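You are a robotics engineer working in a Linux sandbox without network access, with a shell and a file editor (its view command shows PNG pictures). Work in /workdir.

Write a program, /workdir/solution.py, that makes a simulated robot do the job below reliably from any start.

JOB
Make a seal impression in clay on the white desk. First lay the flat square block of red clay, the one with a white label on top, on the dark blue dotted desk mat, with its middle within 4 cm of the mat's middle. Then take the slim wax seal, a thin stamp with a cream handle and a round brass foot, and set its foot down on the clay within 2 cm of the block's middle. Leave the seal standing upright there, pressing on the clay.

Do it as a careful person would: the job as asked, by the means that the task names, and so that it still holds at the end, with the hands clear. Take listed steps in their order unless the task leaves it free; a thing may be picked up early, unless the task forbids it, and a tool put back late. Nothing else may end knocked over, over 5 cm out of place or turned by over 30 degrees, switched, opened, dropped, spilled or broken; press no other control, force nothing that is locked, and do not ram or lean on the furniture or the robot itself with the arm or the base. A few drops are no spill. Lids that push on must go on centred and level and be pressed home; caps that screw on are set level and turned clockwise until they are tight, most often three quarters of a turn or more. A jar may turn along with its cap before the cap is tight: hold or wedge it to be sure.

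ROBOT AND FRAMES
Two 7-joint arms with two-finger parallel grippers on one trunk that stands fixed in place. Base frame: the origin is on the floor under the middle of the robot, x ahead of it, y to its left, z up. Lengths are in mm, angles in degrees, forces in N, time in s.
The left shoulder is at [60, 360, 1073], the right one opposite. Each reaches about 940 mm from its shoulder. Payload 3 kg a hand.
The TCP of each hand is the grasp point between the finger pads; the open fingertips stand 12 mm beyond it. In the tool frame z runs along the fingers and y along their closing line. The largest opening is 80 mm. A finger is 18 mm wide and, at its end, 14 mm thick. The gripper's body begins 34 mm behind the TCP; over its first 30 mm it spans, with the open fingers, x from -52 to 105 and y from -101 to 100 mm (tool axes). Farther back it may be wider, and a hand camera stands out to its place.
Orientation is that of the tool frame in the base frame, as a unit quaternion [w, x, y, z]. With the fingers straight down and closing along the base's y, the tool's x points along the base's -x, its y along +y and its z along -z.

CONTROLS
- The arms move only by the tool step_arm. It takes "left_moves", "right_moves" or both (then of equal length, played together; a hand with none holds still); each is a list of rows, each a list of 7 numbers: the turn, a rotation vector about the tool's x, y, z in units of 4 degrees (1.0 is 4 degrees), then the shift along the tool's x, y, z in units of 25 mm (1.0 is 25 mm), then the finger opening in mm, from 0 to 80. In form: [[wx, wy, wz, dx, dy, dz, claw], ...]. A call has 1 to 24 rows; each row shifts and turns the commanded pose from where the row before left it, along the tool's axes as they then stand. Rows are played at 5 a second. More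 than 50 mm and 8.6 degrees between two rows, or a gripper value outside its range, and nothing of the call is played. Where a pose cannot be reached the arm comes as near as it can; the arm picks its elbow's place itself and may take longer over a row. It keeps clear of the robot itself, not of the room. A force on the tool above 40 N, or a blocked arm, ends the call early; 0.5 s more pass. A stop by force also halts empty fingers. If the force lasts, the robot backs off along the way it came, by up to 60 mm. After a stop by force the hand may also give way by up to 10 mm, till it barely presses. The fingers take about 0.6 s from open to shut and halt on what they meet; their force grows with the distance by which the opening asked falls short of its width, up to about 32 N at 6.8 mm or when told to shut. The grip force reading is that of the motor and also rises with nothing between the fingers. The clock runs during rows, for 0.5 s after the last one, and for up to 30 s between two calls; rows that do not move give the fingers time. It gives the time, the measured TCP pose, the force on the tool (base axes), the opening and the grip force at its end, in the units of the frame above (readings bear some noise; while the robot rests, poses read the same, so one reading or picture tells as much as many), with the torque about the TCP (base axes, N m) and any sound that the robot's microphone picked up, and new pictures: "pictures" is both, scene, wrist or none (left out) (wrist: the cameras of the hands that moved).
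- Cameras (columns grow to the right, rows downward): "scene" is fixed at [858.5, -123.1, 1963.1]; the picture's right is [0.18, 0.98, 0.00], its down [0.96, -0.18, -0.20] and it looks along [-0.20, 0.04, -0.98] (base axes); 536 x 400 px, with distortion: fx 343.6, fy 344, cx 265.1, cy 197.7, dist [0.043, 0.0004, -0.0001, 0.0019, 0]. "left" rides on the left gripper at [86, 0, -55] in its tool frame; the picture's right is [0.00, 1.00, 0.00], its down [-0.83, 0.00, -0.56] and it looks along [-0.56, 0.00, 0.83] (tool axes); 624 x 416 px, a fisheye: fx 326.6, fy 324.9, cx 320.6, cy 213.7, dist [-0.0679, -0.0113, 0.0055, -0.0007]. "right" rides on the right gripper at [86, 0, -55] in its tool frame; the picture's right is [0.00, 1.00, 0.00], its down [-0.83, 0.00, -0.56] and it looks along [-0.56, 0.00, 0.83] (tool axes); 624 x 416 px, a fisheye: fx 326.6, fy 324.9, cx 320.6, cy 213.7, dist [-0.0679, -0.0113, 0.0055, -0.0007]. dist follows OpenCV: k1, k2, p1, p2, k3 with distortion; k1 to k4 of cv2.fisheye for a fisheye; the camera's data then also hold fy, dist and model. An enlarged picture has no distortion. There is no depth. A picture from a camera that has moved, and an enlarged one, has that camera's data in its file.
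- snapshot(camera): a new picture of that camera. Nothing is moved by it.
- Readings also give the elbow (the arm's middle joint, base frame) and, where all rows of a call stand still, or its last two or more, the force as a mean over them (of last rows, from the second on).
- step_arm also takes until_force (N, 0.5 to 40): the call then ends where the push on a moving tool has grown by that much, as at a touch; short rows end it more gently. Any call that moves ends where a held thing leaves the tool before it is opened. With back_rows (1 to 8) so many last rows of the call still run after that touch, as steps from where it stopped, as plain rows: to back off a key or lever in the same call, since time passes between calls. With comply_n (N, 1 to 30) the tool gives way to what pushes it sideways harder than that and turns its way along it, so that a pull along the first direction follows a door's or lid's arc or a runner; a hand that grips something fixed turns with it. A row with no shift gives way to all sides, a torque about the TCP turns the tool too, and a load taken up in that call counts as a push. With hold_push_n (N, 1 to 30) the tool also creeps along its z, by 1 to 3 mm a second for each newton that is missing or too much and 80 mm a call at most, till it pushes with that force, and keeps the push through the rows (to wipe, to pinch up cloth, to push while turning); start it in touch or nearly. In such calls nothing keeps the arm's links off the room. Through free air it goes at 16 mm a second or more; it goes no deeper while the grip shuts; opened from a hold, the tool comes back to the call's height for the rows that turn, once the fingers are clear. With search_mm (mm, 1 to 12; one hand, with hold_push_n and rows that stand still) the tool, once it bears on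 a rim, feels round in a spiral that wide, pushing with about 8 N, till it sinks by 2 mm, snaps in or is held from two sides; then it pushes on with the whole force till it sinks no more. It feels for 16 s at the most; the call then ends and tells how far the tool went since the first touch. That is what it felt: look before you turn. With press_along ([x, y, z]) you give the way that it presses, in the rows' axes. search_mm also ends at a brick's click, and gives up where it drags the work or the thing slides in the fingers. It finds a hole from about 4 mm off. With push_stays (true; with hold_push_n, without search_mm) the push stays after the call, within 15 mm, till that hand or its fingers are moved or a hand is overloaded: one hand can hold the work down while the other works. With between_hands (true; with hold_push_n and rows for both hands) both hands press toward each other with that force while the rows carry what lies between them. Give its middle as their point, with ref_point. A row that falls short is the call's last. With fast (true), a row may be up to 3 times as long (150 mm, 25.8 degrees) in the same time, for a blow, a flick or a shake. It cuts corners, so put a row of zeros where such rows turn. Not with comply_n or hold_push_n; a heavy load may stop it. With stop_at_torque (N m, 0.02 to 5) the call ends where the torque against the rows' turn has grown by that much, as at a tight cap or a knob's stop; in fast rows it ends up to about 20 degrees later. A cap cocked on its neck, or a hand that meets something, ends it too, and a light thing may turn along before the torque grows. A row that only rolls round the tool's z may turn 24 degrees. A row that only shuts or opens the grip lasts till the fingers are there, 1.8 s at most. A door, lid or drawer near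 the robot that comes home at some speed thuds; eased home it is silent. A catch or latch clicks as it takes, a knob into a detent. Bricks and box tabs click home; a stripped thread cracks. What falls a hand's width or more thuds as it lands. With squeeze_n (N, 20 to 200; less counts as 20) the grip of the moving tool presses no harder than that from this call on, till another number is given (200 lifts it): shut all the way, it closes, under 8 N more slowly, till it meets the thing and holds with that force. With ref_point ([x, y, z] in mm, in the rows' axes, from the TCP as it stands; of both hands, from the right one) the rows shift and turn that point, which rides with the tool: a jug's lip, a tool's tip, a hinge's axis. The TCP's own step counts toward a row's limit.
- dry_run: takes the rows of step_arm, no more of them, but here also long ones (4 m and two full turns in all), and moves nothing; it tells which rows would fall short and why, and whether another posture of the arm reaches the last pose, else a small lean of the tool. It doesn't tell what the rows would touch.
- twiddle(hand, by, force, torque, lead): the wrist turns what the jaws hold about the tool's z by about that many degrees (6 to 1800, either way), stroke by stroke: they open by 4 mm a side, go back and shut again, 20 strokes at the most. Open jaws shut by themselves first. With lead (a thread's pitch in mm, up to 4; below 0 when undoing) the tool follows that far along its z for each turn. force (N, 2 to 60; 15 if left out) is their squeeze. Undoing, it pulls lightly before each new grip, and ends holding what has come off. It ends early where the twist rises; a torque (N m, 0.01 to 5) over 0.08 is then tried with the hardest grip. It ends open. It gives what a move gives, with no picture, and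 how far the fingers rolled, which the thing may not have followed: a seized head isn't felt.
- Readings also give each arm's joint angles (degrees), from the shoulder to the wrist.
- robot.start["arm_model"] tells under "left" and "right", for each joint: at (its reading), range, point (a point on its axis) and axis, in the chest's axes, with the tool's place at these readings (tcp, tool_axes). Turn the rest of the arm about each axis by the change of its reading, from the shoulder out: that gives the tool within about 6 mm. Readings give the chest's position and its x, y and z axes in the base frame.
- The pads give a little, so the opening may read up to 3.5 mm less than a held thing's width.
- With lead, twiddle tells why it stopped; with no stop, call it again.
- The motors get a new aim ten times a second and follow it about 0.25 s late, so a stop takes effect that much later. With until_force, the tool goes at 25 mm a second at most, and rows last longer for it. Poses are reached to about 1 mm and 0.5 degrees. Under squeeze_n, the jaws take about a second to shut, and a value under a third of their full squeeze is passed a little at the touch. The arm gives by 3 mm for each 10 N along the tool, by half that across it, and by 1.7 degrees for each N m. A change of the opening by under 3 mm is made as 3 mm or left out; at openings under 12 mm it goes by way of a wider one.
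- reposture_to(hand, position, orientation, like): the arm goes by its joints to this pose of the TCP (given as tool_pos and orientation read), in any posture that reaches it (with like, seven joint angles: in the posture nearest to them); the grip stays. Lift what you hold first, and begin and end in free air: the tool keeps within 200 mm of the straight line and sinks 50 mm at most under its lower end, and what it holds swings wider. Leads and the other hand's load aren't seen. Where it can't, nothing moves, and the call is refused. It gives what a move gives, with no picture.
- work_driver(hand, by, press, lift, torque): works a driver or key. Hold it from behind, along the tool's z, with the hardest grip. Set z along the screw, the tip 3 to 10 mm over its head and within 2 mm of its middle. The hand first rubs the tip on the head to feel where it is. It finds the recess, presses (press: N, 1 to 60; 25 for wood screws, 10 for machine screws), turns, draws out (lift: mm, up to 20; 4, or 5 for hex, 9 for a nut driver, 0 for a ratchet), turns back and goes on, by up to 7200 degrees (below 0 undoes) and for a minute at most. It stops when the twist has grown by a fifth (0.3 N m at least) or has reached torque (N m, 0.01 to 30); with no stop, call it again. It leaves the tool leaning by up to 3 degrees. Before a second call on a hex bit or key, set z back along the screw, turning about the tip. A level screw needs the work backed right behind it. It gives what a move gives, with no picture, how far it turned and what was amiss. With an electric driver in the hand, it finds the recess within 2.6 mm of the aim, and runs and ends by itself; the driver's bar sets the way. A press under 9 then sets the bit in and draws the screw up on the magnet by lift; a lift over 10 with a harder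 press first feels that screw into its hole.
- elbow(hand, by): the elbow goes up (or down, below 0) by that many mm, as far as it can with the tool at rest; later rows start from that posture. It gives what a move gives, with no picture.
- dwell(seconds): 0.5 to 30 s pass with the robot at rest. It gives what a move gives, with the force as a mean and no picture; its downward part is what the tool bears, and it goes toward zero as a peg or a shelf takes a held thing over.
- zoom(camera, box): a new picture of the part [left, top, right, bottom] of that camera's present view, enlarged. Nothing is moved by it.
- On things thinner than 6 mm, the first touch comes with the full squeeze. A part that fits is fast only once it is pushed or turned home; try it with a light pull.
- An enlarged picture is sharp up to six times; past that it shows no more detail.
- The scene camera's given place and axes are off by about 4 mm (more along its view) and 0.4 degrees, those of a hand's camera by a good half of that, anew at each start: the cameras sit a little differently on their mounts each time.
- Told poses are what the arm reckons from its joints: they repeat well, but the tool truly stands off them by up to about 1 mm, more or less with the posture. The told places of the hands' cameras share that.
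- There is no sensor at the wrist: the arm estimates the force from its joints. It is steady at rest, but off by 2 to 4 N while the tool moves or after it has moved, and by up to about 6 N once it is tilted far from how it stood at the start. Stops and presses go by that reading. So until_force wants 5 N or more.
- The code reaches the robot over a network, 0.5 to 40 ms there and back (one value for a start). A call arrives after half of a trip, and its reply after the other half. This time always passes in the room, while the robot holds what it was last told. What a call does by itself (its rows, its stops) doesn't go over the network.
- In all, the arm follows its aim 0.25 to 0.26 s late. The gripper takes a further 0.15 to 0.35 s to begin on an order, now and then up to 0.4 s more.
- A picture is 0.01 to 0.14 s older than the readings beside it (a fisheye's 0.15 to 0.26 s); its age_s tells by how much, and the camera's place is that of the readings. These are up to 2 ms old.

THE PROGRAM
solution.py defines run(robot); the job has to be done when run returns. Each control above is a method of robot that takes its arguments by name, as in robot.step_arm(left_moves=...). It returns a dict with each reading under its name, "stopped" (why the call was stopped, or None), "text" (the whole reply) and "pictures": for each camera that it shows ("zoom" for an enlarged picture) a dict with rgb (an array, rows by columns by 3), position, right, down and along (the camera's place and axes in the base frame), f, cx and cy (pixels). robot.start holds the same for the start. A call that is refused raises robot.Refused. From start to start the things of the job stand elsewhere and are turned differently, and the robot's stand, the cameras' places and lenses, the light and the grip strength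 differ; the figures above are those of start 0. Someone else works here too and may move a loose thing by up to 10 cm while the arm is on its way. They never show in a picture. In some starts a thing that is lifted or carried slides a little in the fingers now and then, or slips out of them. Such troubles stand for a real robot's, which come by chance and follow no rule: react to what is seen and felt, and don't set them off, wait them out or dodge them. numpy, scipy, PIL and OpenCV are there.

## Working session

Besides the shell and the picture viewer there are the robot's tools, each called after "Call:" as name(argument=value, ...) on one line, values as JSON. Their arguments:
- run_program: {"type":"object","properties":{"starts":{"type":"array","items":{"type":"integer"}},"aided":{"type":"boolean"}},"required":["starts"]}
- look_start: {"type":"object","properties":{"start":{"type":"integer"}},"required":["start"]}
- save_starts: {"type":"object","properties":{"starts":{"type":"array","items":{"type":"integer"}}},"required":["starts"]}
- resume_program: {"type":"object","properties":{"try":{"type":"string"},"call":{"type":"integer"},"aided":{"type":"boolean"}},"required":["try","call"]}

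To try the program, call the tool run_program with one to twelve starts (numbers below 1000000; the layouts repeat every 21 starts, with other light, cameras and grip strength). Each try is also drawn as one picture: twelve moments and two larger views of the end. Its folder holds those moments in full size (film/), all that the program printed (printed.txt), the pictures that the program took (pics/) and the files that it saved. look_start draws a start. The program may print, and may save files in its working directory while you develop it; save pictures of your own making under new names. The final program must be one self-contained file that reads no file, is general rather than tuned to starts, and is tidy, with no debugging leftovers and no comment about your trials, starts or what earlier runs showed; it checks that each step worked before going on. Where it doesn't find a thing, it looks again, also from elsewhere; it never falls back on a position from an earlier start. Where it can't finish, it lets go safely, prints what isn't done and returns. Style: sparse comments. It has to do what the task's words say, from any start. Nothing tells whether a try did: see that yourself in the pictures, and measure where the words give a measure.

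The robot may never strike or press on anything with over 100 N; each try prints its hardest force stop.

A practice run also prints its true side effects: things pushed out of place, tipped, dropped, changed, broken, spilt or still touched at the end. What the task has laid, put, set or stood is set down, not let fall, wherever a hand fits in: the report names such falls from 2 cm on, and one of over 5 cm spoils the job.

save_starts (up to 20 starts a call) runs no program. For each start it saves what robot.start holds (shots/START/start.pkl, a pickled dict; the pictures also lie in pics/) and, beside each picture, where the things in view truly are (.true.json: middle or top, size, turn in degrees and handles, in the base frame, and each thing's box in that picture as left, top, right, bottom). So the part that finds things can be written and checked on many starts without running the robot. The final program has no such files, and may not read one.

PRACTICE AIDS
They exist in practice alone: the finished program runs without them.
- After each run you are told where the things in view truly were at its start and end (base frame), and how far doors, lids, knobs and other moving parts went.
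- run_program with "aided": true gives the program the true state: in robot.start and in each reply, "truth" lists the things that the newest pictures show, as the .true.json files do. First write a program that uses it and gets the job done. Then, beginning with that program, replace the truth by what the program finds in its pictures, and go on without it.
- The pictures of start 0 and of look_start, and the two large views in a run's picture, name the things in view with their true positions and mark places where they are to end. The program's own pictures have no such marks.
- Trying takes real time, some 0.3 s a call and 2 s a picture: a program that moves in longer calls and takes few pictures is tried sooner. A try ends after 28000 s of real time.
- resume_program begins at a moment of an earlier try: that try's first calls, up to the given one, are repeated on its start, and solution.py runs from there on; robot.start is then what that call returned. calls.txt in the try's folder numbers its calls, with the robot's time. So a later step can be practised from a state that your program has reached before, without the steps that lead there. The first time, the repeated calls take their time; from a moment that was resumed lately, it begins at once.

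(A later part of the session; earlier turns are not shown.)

Call:
run_program(starts=[1022,1023,1024,1025,1026,1027,1028,1029,1030,1031,1032,1033])

```text
start 1022: the program ran to its end; ended at 100 s after 62 calls; force stops 0; side effects: none; picture: runs/040_start1022/film.png
truly, at the start (base frame, mm): clay block middle [893.0, -433.0, 758.0], turned 18.0 degrees; dotted desk mat middle [683.0, -75.0, 751.0], turned 180.0 degrees; wax seal middle [599.0, 313.0, 790.0], turned 54.0 degrees; painted stone middle [235.0, -922.0, 769.0], turned 180.0 degrees; binder clip middle [983.0, 110.0, 756.0], turned -158.0 degrees; binder clip middle [985.0, 80.0, 756.0], turned 158.0 degrees; sliding window middle [546.0, -987.0, 1087.0], slid to 0.0 (shut 0.0, open 450.0); staple box middle [920.0, -70.0, 794.0], turned 180.0 degrees; binder clip middle [988.0, 50.0, 756.0], turned 174.0 degrees; stapler arm middle [983.0, -16.0, 792.0], turned to -0.0 degrees (shut 0.0, open 6.0); binder clip middle [1027.0, 114.0, 756.0], turned -175.0 degrees; clip case lid middle [1030.0, 85.0, 771.0], turned to -0.0 degrees (shut 0.0, open 110.0); pen case lid middle [690.0, -720.0, 805.0], turned to -0.0 degrees (shut 0.0, open 110.0); spiral diary middle [680.0, -700.0, 775.0], turned 176.0 degrees; fineliner middle [689.0, -705.0, 791.0], turned -177.0 degrees; fineliner middle [690.0, -720.0, 791.0], turned -177.0 degrees
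truly, at the end (base frame, mm): clay block middle [680.0, -71.0, 761.0], turned 18.0 degrees; dotted desk mat middle [683.0, -75.0, 751.0], turned 180.0 degrees; wax seal middle [679.0, -70.0, 809.0], turned 25.0 degrees; note pad middle [670.0, -460.0, 774.0], turned 171.0 degrees; order pad middle [690.0, -468.0, 766.0], turned -176.0 degrees; spiral sketchbook middle [685.0, -470.0, 756.0], turned 177.0 degrees; spiral diary middle [680.0, -700.0, 775.0], turned 176.0 degrees; fineliner middle [689.0, -705.0, 791.0], turned -177.0 degrees
truly, parts that move: sliding window slides from 0 (shut) to 450 (open) mm: 0 at the start, 0 to 0 on the way, 0 at the end; stapler arm turns from 0 (shut) to 6 (open) degrees: -0 at the start, -0 to -0 on the way, -0 at the end; clip case lid turns from 0 (shut) to 110 (open) degrees: -0 at the start, -0 to -0 on the way, -0 at the end; pen case lid turns from 0 (shut) to 110 (open) degrees: -0 at the start, -0 to -0 on the way, -0 at the end; desk lamp power button slides from 0 (shut) to 2 (open) mm: -0 at the start, -0 to -0 on the way, -0 at the end
Done: the seal stands on the clay.

start 1023: the program ran to its end; ended at 106 s after 67 calls; force stops 0; side effects: none; picture: runs/040_start1023/film.png
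truly, at the start (base frame, mm): clay block middle [841.0, -324.0, 758.0], turned -130.0 degrees; dotted desk mat middle [633.0, -75.0, 751.0], turned 180.0 degrees; wax seal middle [656.0, 291.0, 790.0], turned 36.0 degrees; note pad middle [620.0, -460.0, 774.0], turned 171.0 degrees; order pad middle [640.0, -468.0, 766.0], turned -176.0 degrees; spiral sketchbook middle [635.0, -470.0, 756.0], turned 177.0 degrees; spiral diary middle [630.0, -700.0, 775.0], turned 176.0 degrees; fineliner middle [639.0, -705.0, 791.0], turned -177.0 degrees; pen case lid middle [640.0, -720.0, 805.0], turned to -0.0 degrees (shut 0.0, open 110.0); card folder middle [640.0, -700.0, 758.0], turned -178.0 degrees; fineliner middle [640.0, -720.0, 791.0], turned -177.0 degrees; pen case middle [640.0, -720.0, 793.0], turned -177.0 degrees; binder clip middle [933.0, 110.0, 756.0], turned -158.0 degrees; fineliner middle [640.0, -735.0, 791.0], turned -177.0 degrees; binder clip middle [935.0, 80.0, 756.0], turned 158.0 degrees
truly, at the end (base frame, mm): clay block middle [640.0, -79.0, 761.0], turned -130.0 degrees; dotted desk mat middle [633.0, -75.0, 751.0], turned 180.0 degrees; wax seal middle [639.0, -78.0, 809.0], turned 0.0 degrees; note pad middle [620.0, -460.0, 774.0], turned 171.0 degrees; order pad middle [640.0, -468.0, 766.0], turned -176.0 degrees; spiral sketchbook middle [635.0, -470.0, 756.0], turned 177.0 degrees; fineliner middle [639.0, -705.0, 791.0], turned -177.0 degrees; spiral diary middle [630.0, -700.0, 775.0], turned 176.0 degrees; pen case lid middle [640.0, -720.0, 805.0], turned to -0.0 degrees (shut 0.0, open 110.0); fineliner middle [640.0, -720.0, 791.0], turned -177.0 degrees; pen case middle [640.0, -720.0, 793.0], turned -177.0 degrees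; card folder middle [640.0, -700.0, 758.0], turned -178.0 degrees; fineliner middle [640.0, -735.0, 791.0], turned -177.0 degrees
truly, parts that move: pen case lid turns from 0 (shut) to 110 (open) degrees: -0 at the start, -0 to -0 on the way, -0 at the end; stapler arm turns from 0 (shut) to 6 (open) degrees: -0 at the start, -0 to -0 on the way, -0 at the end; clip case lid turns from 0 (shut) to 110 (open) degrees: -0 at the start, -0 to -0 on the way, -0 at the end
Done: the seal stands on the clay.

start 1024: the program ran to its end; ended at 99 s after 62 calls; force stops 0; side effects: none; picture: runs/040_start1024/film.png
truly, at the start (base frame, mm): clay block middle [899.0, -423.0, 758.0], turned -54.0 degrees; dotted desk mat middle [633.0, -125.0, 751.0], turned 180.0 degrees; wax seal middle [641.0, 261.0, 790.0], turned 149.0 degrees; note pad middle [620.0, -510.0, 774.0], turned 171.0 degrees; order pad middle [640.0, -518.0, 766.0], turned -176.0 degrees; spiral sketchbook middle [635.0, -520.0, 756.0], turned 177.0 degrees; fineliner middle [639.0, -755.0, 791.0], turned -177.0 degrees; pen case lid middle [640.0, -769.0, 805.0], turned to -0.0 degrees (shut 0.0, open 110.0); spiral diary middle [630.0, -750.0, 775.0], turned 176.0 degrees
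truly, at the end (base frame, mm): clay block middle [633.0, -125.0, 761.0], turned -54.0 degrees; dotted desk mat middle [633.0, -125.0, 751.0], turned -180.0 degrees; wax seal middle [635.0, -125.0, 809.0], turned 119.0 degrees; note pad middle [620.0, -510.0, 774.0], turned 171.0 degrees; order pad middle [640.0, -518.0, 766.0], turned -176.0 degrees; spiral sketchbook middle [635.0, -520.0, 756.0], turned 177.0 degrees
truly, parts that move: pen case lid turns from 0 (shut) to 110 (open) degrees: -0 at the start, -0 to -0 on the way, -0 at the end; stapler arm turns from 0 (shut) to 6 (open) degrees: -0 at the start, -0 to -0 on the way, -0 at the end; desk lamp power button slides from 0 (shut) to 2 (open) mm: -0 at the start, -0 to -0 on the way, -0 at the end; clip case lid turns from 0 (shut) to 110 (open) degrees: -0 at the start, -0 to -0 on the way, -0 at the end
Done: the seal stands on the clay.

start 1025: the program ran to its end; ended at 144 s after 97 calls; force stops 0; side effects: none; picture: runs/040_start1025/film.png
truly, at the start (base frame, mm): clay block middle [833.0, -470.0, 758.0], turned 104.0 degrees; dotted desk mat middle [633.0, -125.0, 751.0], turned 180.0 degrees; wax seal middle [875.0, 277.0, 790.0], turned 148.0 degrees; painted stone middle [185.0, -972.0, 769.0], turned -180.0 degrees; binder clip middle [933.0, 61.0, 756.0], turned -157.0 degrees; binder clip middle [935.0, 31.0, 756.0], turned 158.0 degrees; binder clip middle [938.0, 1.0, 756.0], turned 174.0 degrees; staple box middle [870.0, -120.0, 794.0], turned 180.0 degrees; stapler arm middle [933.0, -66.0, 792.0], turned to -0.0 degrees (shut 0.0, open 6.0); clip case lid middle [980.0, 36.0, 771.0], turned to -0.0 degrees (shut 0.0, open 110.0); binder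 clip middle [980.0, 35.0, 756.0], turned -176.0 degrees; pen case lid middle [640.0, -769.0, 805.0], turned to -0.0 degrees (shut 0.0, open 110.0); clip case middle [980.0, 35.0, 759.0], turned -175.0 degrees; spiral diary middle [630.0, -750.0, 775.0], turned 176.0 degrees; fineliner middle [639.0, -755.0, 791.0], turned -177.0 degrees; fineliner middle [640.0, -770.0, 791.0], turned -177.0 degrees
truly, at the end (base frame, mm): clay block middle [639.0, -122.0, 761.0], turned 103.0 degrees; dotted desk mat middle [633.0, -125.0, 751.0], turned -180.0 degrees; wax seal middle [637.0, -120.0, 809.0], turned 106.0 degrees; note pad middle [620.0, -510.0, 774.0], turned 171.0 degrees; order pad middle [640.0, -518.0, 766.0], turned -176.0 degrees; spiral sketchbook middle [635.0, -520.0, 756.0], turned 177.0 degrees
truly, parts that move: stapler arm turns from 0 (shut) to 6 (open) degrees: -0 at the start, -0 to -0 on the way, -0 at the end; clip case lid turns from 0 (shut) to 110 (open) degrees: -0 at the start, -0 to -0 on the way, -0 at the end; pen case lid turns from 0 (shut) to 110 (open) degrees: -0 at the start, -0 to -0 on the way, -0 at the end; sliding window slides from 0 (shut) to 450 (open) mm: 0 at the start, 0 to 0 on the way, 0 at the end
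Setback: the thing slipped out of the fingers
Done: the seal stands on the clay.

start 1026: the program ran to its end; ended at 100 s after 62 calls; force stops 0; side effects: none; picture: runs/040_start1026/film.png
truly, at the start (base frame, mm): clay block middle [927.0, -422.0, 758.0], turned -51.0 degrees; dotted desk mat middle [633.0, -75.0, 751.0], turned 180.0 degrees; wax seal middle [833.0, 312.0, 790.0], turned -19.0 degrees; note pad middle [620.0, -460.0, 774.0], turned 171.0 degrees; order pad middle [640.0, -468.0, 766.0], turned -176.0 degrees; spiral sketchbook middle [635.0, -470.0, 756.0], turned 177.0 degrees
truly, at the end (base frame, mm): clay block middle [631.0, -79.0, 761.0], turned -51.0 degrees; dotted desk mat middle [633.0, -75.0, 751.0], turned 180.0 degrees; wax seal middle [632.0, -77.0, 809.0], turned -52.0 degrees; note pad middle [620.0, -460.0, 774.0], turned 171.0 degrees; order pad middle [640.0, -468.0, 766.0], turned -176.0 degrees; spiral sketchbook middle [635.0, -470.0, 756.0], turned 177.0 degrees; fineliner middle [639.0, -705.0, 791.0], turned -177.0 degrees; spiral diary middle [630.0, -700.0, 775.0], turned 176.0 degrees; pen case lid middle [640.0, -719.0, 805.0], turned to -0.0 degrees (shut 0.0, open 110.0); fineliner middle [640.0, -720.0, 791.0], turned -177.0 degrees; pen case middle [640.0, -720.0, 793.0], turned -177.0 degrees; card folder middle [640.0, -700.0, 758.0], turned -178.0 degrees; fineliner middle [641.0, -735.0, 791.0], turned -177.0 degrees
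truly, parts that move: pen case lid turns from 0 (shut) to 110 (open) degrees: -0 at the start, -0 to -0 on the way, -0 at the end; desk lamp power button slides from 0 (shut) to 2 (open) mm: -0 at the start, -0 to -0 on the way, -0 at the end; stapler arm turns from 0 (shut) to 6 (open) degrees: -0 at the start, -0 to -0 on the way, -0 at the end; clip case lid turns from 0 (shut) to 110 (open) degrees: -0 at the start, -0 to -0 on the way, -0 at the end
Done: the seal stands on the clay.

start 1027: the program ran to its end; ended at 98 s after 62 calls; force stops 0; side effects: none; picture: runs/040_start1027/film.png
truly, at the start (base frame, mm): clay block middle [884.0, -347.0, 758.0], turned 155.0 degrees; dotted desk mat middle [633.0, -25.0, 751.0], turned 180.0 degrees; wax seal middle [614.0, 333.0, 790.0], turned -139.0 degrees; note pad middle [620.0, -410.0, 774.0], turned 171.0 degrees; order pad middle [640.0, -418.0, 766.0], turned -176.0 degrees; spiral sketchbook middle [635.0, -420.0, 756.0], turned 177.0 degrees; fineliner middle [639.0, -655.0, 791.0], turned -177.0 degrees; pen case lid middle [640.0, -670.0, 805.0], turned to -0.0 degrees (shut 0.0, open 110.0); spiral diary middle [630.0, -650.0, 775.0], turned 176.0 degrees; fineliner middle [640.0, -670.0, 791.0], turned -177.0 degrees; flower pen middle [955.0, -485.0, 872.0], turned 180.0 degrees; pen case middle [640.0, -670.0, 793.0], turned -177.0 degrees; card folder middle [640.0, -650.0, 758.0], turned -178.0 degrees; flower pen middle [935.0, -535.0, 855.0], turned 180.0 degrees; fineliner middle [641.0, -685.0, 791.0], turned -177.0 degrees; staple box middle [870.0, -20.0, 794.0], turned 180.0 degrees
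truly, at the end (base frame, mm): clay block middle [637.0, -25.0, 761.0], turned 155.0 degrees; dotted desk mat middle [633.0, -25.0, 751.0], turned 180.0 degrees; wax seal middle [636.0, -24.0, 809.0], turned -171.0 degrees; note pad middle [620.0, -410.0, 774.0], turned 171.0 degrees; order pad middle [640.0, -418.0, 766.0], turned -176.0 degrees; spiral sketchbook middle [635.0, -420.0, 756.0], turned 177.0 degrees; fineliner middle [639.0, -655.0, 791.0], turned -177.0 degrees; spiral diary middle [630.0, -650.0, 775.0], turned 176.0 degrees; pen case lid middle [640.0, -670.0, 805.0], turned to -0.0 degrees (shut 0.0, open 110.0); fineliner middle [640.0, -670.0, 791.0], turned -177.0 degrees; pen case middle [640.0, -670.0, 793.0], turned -177.0 degrees; card folder middle [640.0, -650.0, 758.0], turned -178.0 degrees; fineliner middle [641.0, -685.0, 791.0], turned -177.0 degrees
truly, parts that move: pen case lid turns from 0 (shut) to 110 (open) degrees: -0 at the start, -0 to -0 on the way, -0 at the end; desk lamp power button slides from 0 (shut) to 2 (open) mm: -0 at the start, -0 to -0 on the way, -0 at the end; stapler arm turns from 0 (shut) to 6 (open) degrees: -0 at the start, -0 to -0 on the way, -0 at the end; clip case lid turns from 0 (shut) to 110 (open) degrees: -0 at the start, -0 to -0 on the way, -0 at the end
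Done: the seal stands on the clay.

start 1028: the program ran to its end; ended at 109 s after 66 calls; force stops 0; side effects: none; picture: runs/040_start1028/film.png
truly, at the start (base frame, mm): clay block middle [859.0, -370.0, 758.0], turned 161.0 degrees; dotted desk mat middle [633.0, -125.0, 751.0], turned 180.0 degrees; wax seal middle [736.0, 188.0, 790.0], turned 90.0 degrees; painted stone middle [185.0, -972.0, 769.0], turned 180.0 degrees; pen case lid middle [640.0, -770.0, 805.0], turned to -0.0 degrees (shut 0.0, open 110.0); spiral diary middle [630.0, -750.0, 775.0], turned 176.0 degrees; fineliner middle [639.0, -755.0, 791.0], turned -177.0 degrees; binder clip middle [933.0, 60.0, 756.0], turned -158.0 degrees; fineliner middle [640.0, -770.0, 791.0], turned -177.0 degrees; sliding window middle [496.0, -1037.0, 1087.0], slid to 0.0 (shut 0.0, open 450.0); pen case middle [640.0, -770.0, 793.0], turned -177.0 degrees; fineliner middle [640.0, -785.0, 791.0], turned -177.0 degrees; binder clip middle [935.0, 30.0, 756.0], turned 158.0 degrees; market leaflet middle [-40.0, -912.0, 883.0], its own corners [[20.0, -882.0, 797.0], [-100.0, -882.0, 797.0], [-100.0, -919.0, 976.0], [20.0, -919.0, 976.0]], 21% lying open; card folder middle [640.0, -750.0, 758.0], turned -178.0 degrees; staple box middle [870.0, -120.0, 794.0], turned 180.0 degrees
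truly, at the end (base frame, mm): clay block middle [633.0, -121.0, 761.0], turned 161.0 degrees; dotted desk mat middle [633.0, -125.0, 751.0], turned 180.0 degrees; wax seal middle [631.0, -120.0, 809.0], turned 68.0 degrees; note pad middle [620.0, -510.0, 774.0], turned 171.0 degrees; order pad middle [640.0, -518.0, 766.0], turned -176.0 degrees; spiral sketchbook middle [635.0, -520.0, 756.0], turned 177.0 degrees
truly, parts that move: pen case lid turns from 0 (shut) to 110 (open) degrees: -0 at the start, -0 to -0 on the way, -0 at the end; sliding window slides from 0 (shut) to 450 (open) mm: 0 at the start, 0 to 0 on the way, 0 at the end; stapler arm turns from 0 (shut) to 6 (open) degrees: -0 at the start, -0 to -0 on the way, -0 at the end; clip case lid turns from 0 (shut) to 110 (open) degrees: -0 at the start, -0 to -0 on the way, -0 at the end
Done: the seal stands on the clay.

start 1029: the program ran to its end; ended at 135 s after 84 calls; force stops 0; side effects: none; picture: runs/040_start1029/film.png
truly, at the start (base frame, mm): clay block middle [871.0, -327.0, 758.0], turned 29.0 degrees; dotted desk mat middle [633.0, -25.0, 751.0], turned 180.0 degrees; wax seal middle [895.0, 421.0, 790.0], turned 57.0 degrees; sliding window middle [496.0, -936.0, 1087.0], slid to 0.0 (shut 0.0, open 450.0); painted stone middle [185.0, -872.0, 769.0], turned -180.0 degrees; pen case lid middle [640.0, -669.0, 805.0], turned to -0.0 degrees (shut 0.0, open 110.0); fineliner middle [639.0, -655.0, 791.0], turned -177.0 degrees; fineliner middle [640.0, -670.0, 791.0], turned -177.0 degrees; pen case middle [640.0, -670.0, 793.0], turned -177.0 degrees; spiral diary middle [630.0, -650.0, 775.0], turned 176.0 degrees; fineliner middle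 [641.0, -685.0, 791.0], turned -177.0 degrees; card folder middle [640.0, -650.0, 758.0], turned -178.0 degrees; staple box middle [870.0, -20.0, 794.0], turned 180.0 degrees; binder clip middle [935.0, 131.0, 756.0], turned 158.0 degrees; stapler arm middle [933.0, 34.0, 792.0], turned to -0.0 degrees (shut 0.0, open 6.0); market leaflet middle [-40.0, -812.0, 883.0], its own corners [[20.0, -782.0, 797.0], [-100.0, -782.0, 797.0], [-100.0, -819.0, 976.0], [20.0, -819.0, 976.0]], 21% lying open
truly, at the end (base frame, mm): clay block middle [639.0, -29.0, 761.0], turned 29.0 degrees; dotted desk mat middle [633.0, -25.0, 751.0], turned -180.0 degrees; wax seal middle [639.0, -29.0, 809.0], turned 19.0 degrees; note pad middle [620.0, -410.0, 774.0], turned 171.0 degrees; order pad middle [640.0, -418.0, 766.0], turned -176.0 degrees; spiral sketchbook middle [635.0, -420.0, 756.0], turned 177.0 degrees; fineliner middle [639.0, -655.0, 791.0], turned -177.0 degrees; spiral diary middle [630.0, -650.0, 775.0], turned 176.0 degrees; pen case lid middle [640.0, -669.0, 805.0], turned to -0.0 degrees (shut 0.0, open 110.0); fineliner middle [640.0, -670.0, 791.0], turned -177.0 degrees; pen case middle [640.0, -670.0, 793.0], turned -177.0 degrees; card folder middle [640.0, -650.0, 758.0], turned -178.0 degrees; fineliner middle [641.0, -685.0, 791.0], turned -177.0 degrees
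truly, parts that move: sliding window slides from 0 (shut) to 450 (open) mm: 0 at the start, 0 to 0 on the way, 0 at the end; pen case lid turns from 0 (shut) to 110 (open) degrees: -0 at the start, -0 to -0 on the way, -0 at the end; stapler arm turns from 0 (shut) to 6 (open) degrees: -0 at the start, -0 to -0 on the way, -0 at the end; desk lamp power button slides from 0 (shut) to 2 (open) mm: -0 at the start, -0 to -0 on the way, -0 at the end; clip case lid turns from 0 (shut) to 110 (open) degrees: -0 at the start, -0 to -0 on the way, -0 at the end
Done: the seal stands on the clay.

start 1030: the program ran to its end; ended at 97 s after 62 calls; force stops 0; side effects: none; picture: runs/040_start1030/film.png
truly, at the start (base frame, mm): clay block middle [917.0, -340.0, 758.0], turned 90.0 degrees; dotted desk mat middle [683.0, -75.0, 751.0], turned 180.0 degrees; wax seal middle [816.0, 348.0, 790.0], turned -174.0 degrees; note pad middle [670.0, -460.0, 774.0], turned 171.0 degrees; order pad middle [690.0, -468.0, 766.0], turned -176.0 degrees; spiral sketchbook middle [685.0, -470.0, 756.0], turned 177.0 degrees
truly, at the end (base frame, mm): clay block middle [689.0, -70.0, 761.0], turned 90.0 degrees; dotted desk mat middle [683.0, -75.0, 751.0], turned 180.0 degrees; wax seal middle [690.0, -69.0, 809.0], turned 152.0 degrees; note pad middle [670.0, -460.0, 774.0], turned 171.0 degrees; order pad middle [690.0, -468.0, 766.0], turned -176.0 degrees; spiral sketchbook middle [685.0, -470.0, 756.0], turned 177.0 degrees; spiral diary middle [680.0, -700.0, 775.0], turned 176.0 degrees; fineliner middle [689.0, -705.0, 791.0], turned -177.0 degrees; pen case lid middle [690.0, -719.0, 805.0], turned to -0.0 degrees (shut 0.0,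 open 110.0)
truly, parts that move: pen case lid turns from 0 (shut) to 110 (open) degrees: -0 at the start, -0 to -0 on the way, -0 at the end; stapler arm turns from 0 (shut) to 6 (open) degrees: -0 at the start, -0 to -0 on the way, -0 at the end; clip case lid turns from 0 (shut) to 110 (open) degrees: -0 at the start, -0 to -0 on the way, -0 at the end
Done: the seal stands on the clay.

start 1031: the program ran to its end; ended at 122 s after 78 calls; force stops 0; side effects: none; picture: runs/040_start1031/film.png
truly, at the start (base frame, mm): clay block middle [871.0, -398.0, 758.0], turned 11.0 degrees; dotted desk mat middle [633.0, -125.0, 751.0], turned 180.0 degrees; wax seal middle [548.0, 210.0, 790.0], turned -148.0 degrees; note pad middle [620.0, -510.0, 774.0], turned 171.0 degrees; binder clip middle [933.0, 61.0, 756.0], turned -157.0 degrees; order pad middle [640.0, -518.0, 766.0], turned -176.0 degrees; staple box middle [870.0, -120.0, 794.0], turned 180.0 degrees; binder clip middle [935.0, 31.0, 756.0], turned 158.0 degrees; spiral sketchbook middle [635.0, -520.0, 756.0], turned 177.0 degrees; binder clip middle [938.0, 1.0, 756.0], turned 174.0 degrees; stapler arm middle [933.0, -66.0, 792.0], turned to -0.0 degrees (shut 0.0, open 6.0); clip case lid middle [980.0, 36.0, 771.0], turned to -0.0 degrees (shut 0.0, open 110.0); binder clip middle [980.0, 35.0, 756.0], turned -176.0 degrees; clip case middle [980.0, 35.0, 759.0], turned -175.0 degrees; stapler middle [940.0, -65.0, 765.0], turned -84.0 degrees; binder clip middle [983.0, 5.0, 756.0], turned -160.0 degrees
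truly, at the end (base frame, mm): clay block middle [638.0, -122.0, 761.0], turned 8.0 degrees; dotted desk mat middle [633.0, -125.0, 751.0], turned -180.0 degrees; wax seal middle [638.0, -123.0, 809.0], turned -171.0 degrees; note pad middle [620.0, -510.0, 774.0], turned 171.0 degrees; order pad middle [640.0, -518.0, 766.0], turned -176.0 degrees; spiral sketchbook middle [635.0, -520.0, 756.0], turned 177.0 degrees
truly, parts that move: stapler arm turns from 0 (shut) to 6 (open) degrees: -0 at the start, -0 to -0 on the way, -0 at the end; clip case lid turns from 0 (shut) to 110 (open) degrees: -0 at the start, -0 to -0 on the way, -0 at the end; pen case lid turns from 0 (shut) to 110 (open) degrees: -0 at the start, -0 to -0 on the way, -0 at the end; desk lamp power button slides from 0 (shut) to 2 (open) mm: -0 at the start, -0 to -0 on the way, -0 at the end
Done: the seal stands on the clay.

start 1032: the program ran to its end; ended at 100 s after 62 calls; force stops 0; side effects: none; picture: runs/040_start1032/film.png
truly, at the start (base frame, mm): clay block middle [926.0, -372.0, 758.0], turned 99.0 degrees; dotted desk mat middle [633.0, -75.0, 751.0], turned 180.0 degrees; wax seal middle [762.0, 349.0, 790.0], turned 102.0 degrees; note pad middle [620.0, -460.0, 774.0], turned 171.0 degrees; order pad middle [640.0, -468.0, 766.0], turned -176.0 degrees; spiral sketchbook middle [635.0, -470.0, 756.0], turned 177.0 degrees; staple box middle [870.0, -70.0, 794.0], turned 180.0 degrees
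truly, at the end (base frame, mm): clay block middle [636.0, -72.0, 761.0], turned 97.0 degrees; dotted desk mat middle [633.0, -75.0, 751.0], turned 180.0 degrees; wax seal middle [635.0, -72.0, 809.0], turned 67.0 degrees; note pad middle [620.0, -460.0, 774.0], turned 171.0 degrees; order pad middle [640.0, -468.0, 766.0], turned -176.0 degrees; spiral sketchbook middle [635.0, -470.0, 756.0], turned 177.0 degrees; fineliner middle [639.0, -705.0, 791.0], turned -177.0 degrees; spiral diary middle [630.0, -700.0, 775.0], turned 176.0 degrees; pen case lid middle [640.0, -720.0, 805.0], turned to -0.0 degrees (shut 0.0, open 110.0); fineliner middle [640.0, -720.0, 791.0], turned -177.0 degrees; pen case middle [640.0, -720.0, 793.0], turned -177.0 degrees; card folder middle [640.0, -700.0, 758.0], turned -178.0 degrees; fineliner middle [640.0, -735.0, 791.0], turned -177.0 degrees
truly, parts that move: pen case lid turns from 0 (shut) to 110 (open) degrees: -0 at the start, -0 to -0 on the way, -0 at the end; stapler arm turns from 0 (shut) to 6 (open) degrees: -0 at the start, -0 to -0 on the way, -0 at the end; desk lamp power button slides from 0 (shut) to 2 (open) mm: -0 at the start, -0 to -0 on the way, -0 at the end; clip case lid turns from 0 (shut) to 110 (open) degrees: -0 at the start, -0 to -0 on the way, -0 at the end
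Done: the seal stands on the clay.

start 1033: the program ran to its end; ended at 112 s after 69 calls; force stops 0; side effects: none; picture: runs/040_start1033/film.png
truly, at the start (base frame, mm): clay block middle [834.0, -368.0, 758.0], turned 119.0 degrees; dotted desk mat middle [633.0, -75.0, 751.0], turned 180.0 degrees; wax seal middle [542.0, 354.0, 790.0], turned -12.0 degrees; sliding window middle [496.0, -987.0, 1087.0], slid to 0.0 (shut 0.0, open 450.0); painted stone middle [185.0, -922.0, 769.0], turned 180.0 degrees; pen case lid middle [640.0, -720.0, 805.0], turned to -0.0 degrees (shut 0.0, open 110.0); fineliner middle [639.0, -705.0, 791.0], turned -177.0 degrees; fineliner middle [640.0, -720.0, 791.0], turned -177.0 degrees; spiral diary middle [630.0, -700.0, 775.0], turned 176.0 degrees; pen case middle [640.0, -720.0, 793.0], turned -177.0 degrees; fineliner middle [640.0, -735.0, 791.0], turned -177.0 degrees; binder clip middle [933.0, 110.0, 756.0], turned -158.0 degrees; binder clip middle [935.0, 80.0, 756.0], turned 158.0 degrees; staple box middle [870.0, -70.0, 794.0], turned 180.0 degrees; card folder middle [640.0, -700.0, 758.0], turned -178.0 degrees; binder clip middle [938.0, 50.0, 756.0], turned 174.0 degrees
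truly, at the end (base frame, mm): clay block middle [639.0, -69.0, 761.0], turned 117.0 degrees; dotted desk mat middle [633.0, -75.0, 751.0], turned 180.0 degrees; wax seal middle [638.0, -68.0, 809.0], turned -47.0 degrees; note pad middle [620.0, -460.0, 774.0], turned 171.0 degrees; order pad middle [640.0, -468.0, 766.0], turned -176.0 degrees; spiral sketchbook middle [635.0, -470.0, 756.0], turned 177.0 degrees; fineliner middle [639.0, -705.0, 791.0], turned -177.0 degrees; spiral diary middle [630.0, -700.0, 775.0], turned 176.0 degrees; pen case lid middle [640.0, -720.0, 805.0], turned to -0.0 degrees (shut 0.0, open 110.0); fineliner middle [640.0, -720.0, 791.0], turned -177.0 degrees; pen case middle [640.0, -720.0, 793.0], turned -177.0 degrees; card folder middle [640.0, -700.0, 758.0], turned -178.0 degrees; fineliner middle [640.0, -735.0, 791.0], turned -177.0 degrees
truly, parts that move: sliding window slides from 0 (shut) to 450 (open) mm: 0 at the start, 0 to 0 on the way, 0 at the end; pen case lid turns from 0 (shut) to 110 (open) degrees: -0 at the start, -0 to -0 on the way, -0 at the end; stapler arm turns from 0 (shut) to 6 (open) degrees: -0 at the start, -0 to -0 on the way, -0 at the end; desk lamp power button slides from 0 (shut) to 2 (open) mm: -0 at the start, -0 to -0 on the way, -0 at the end; clip case lid turns from 0 (shut) to 110 (open) degrees: -0 at the start, -0 to -0 on the way, -0 at the end
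Done: the seal stands on the clay.
```

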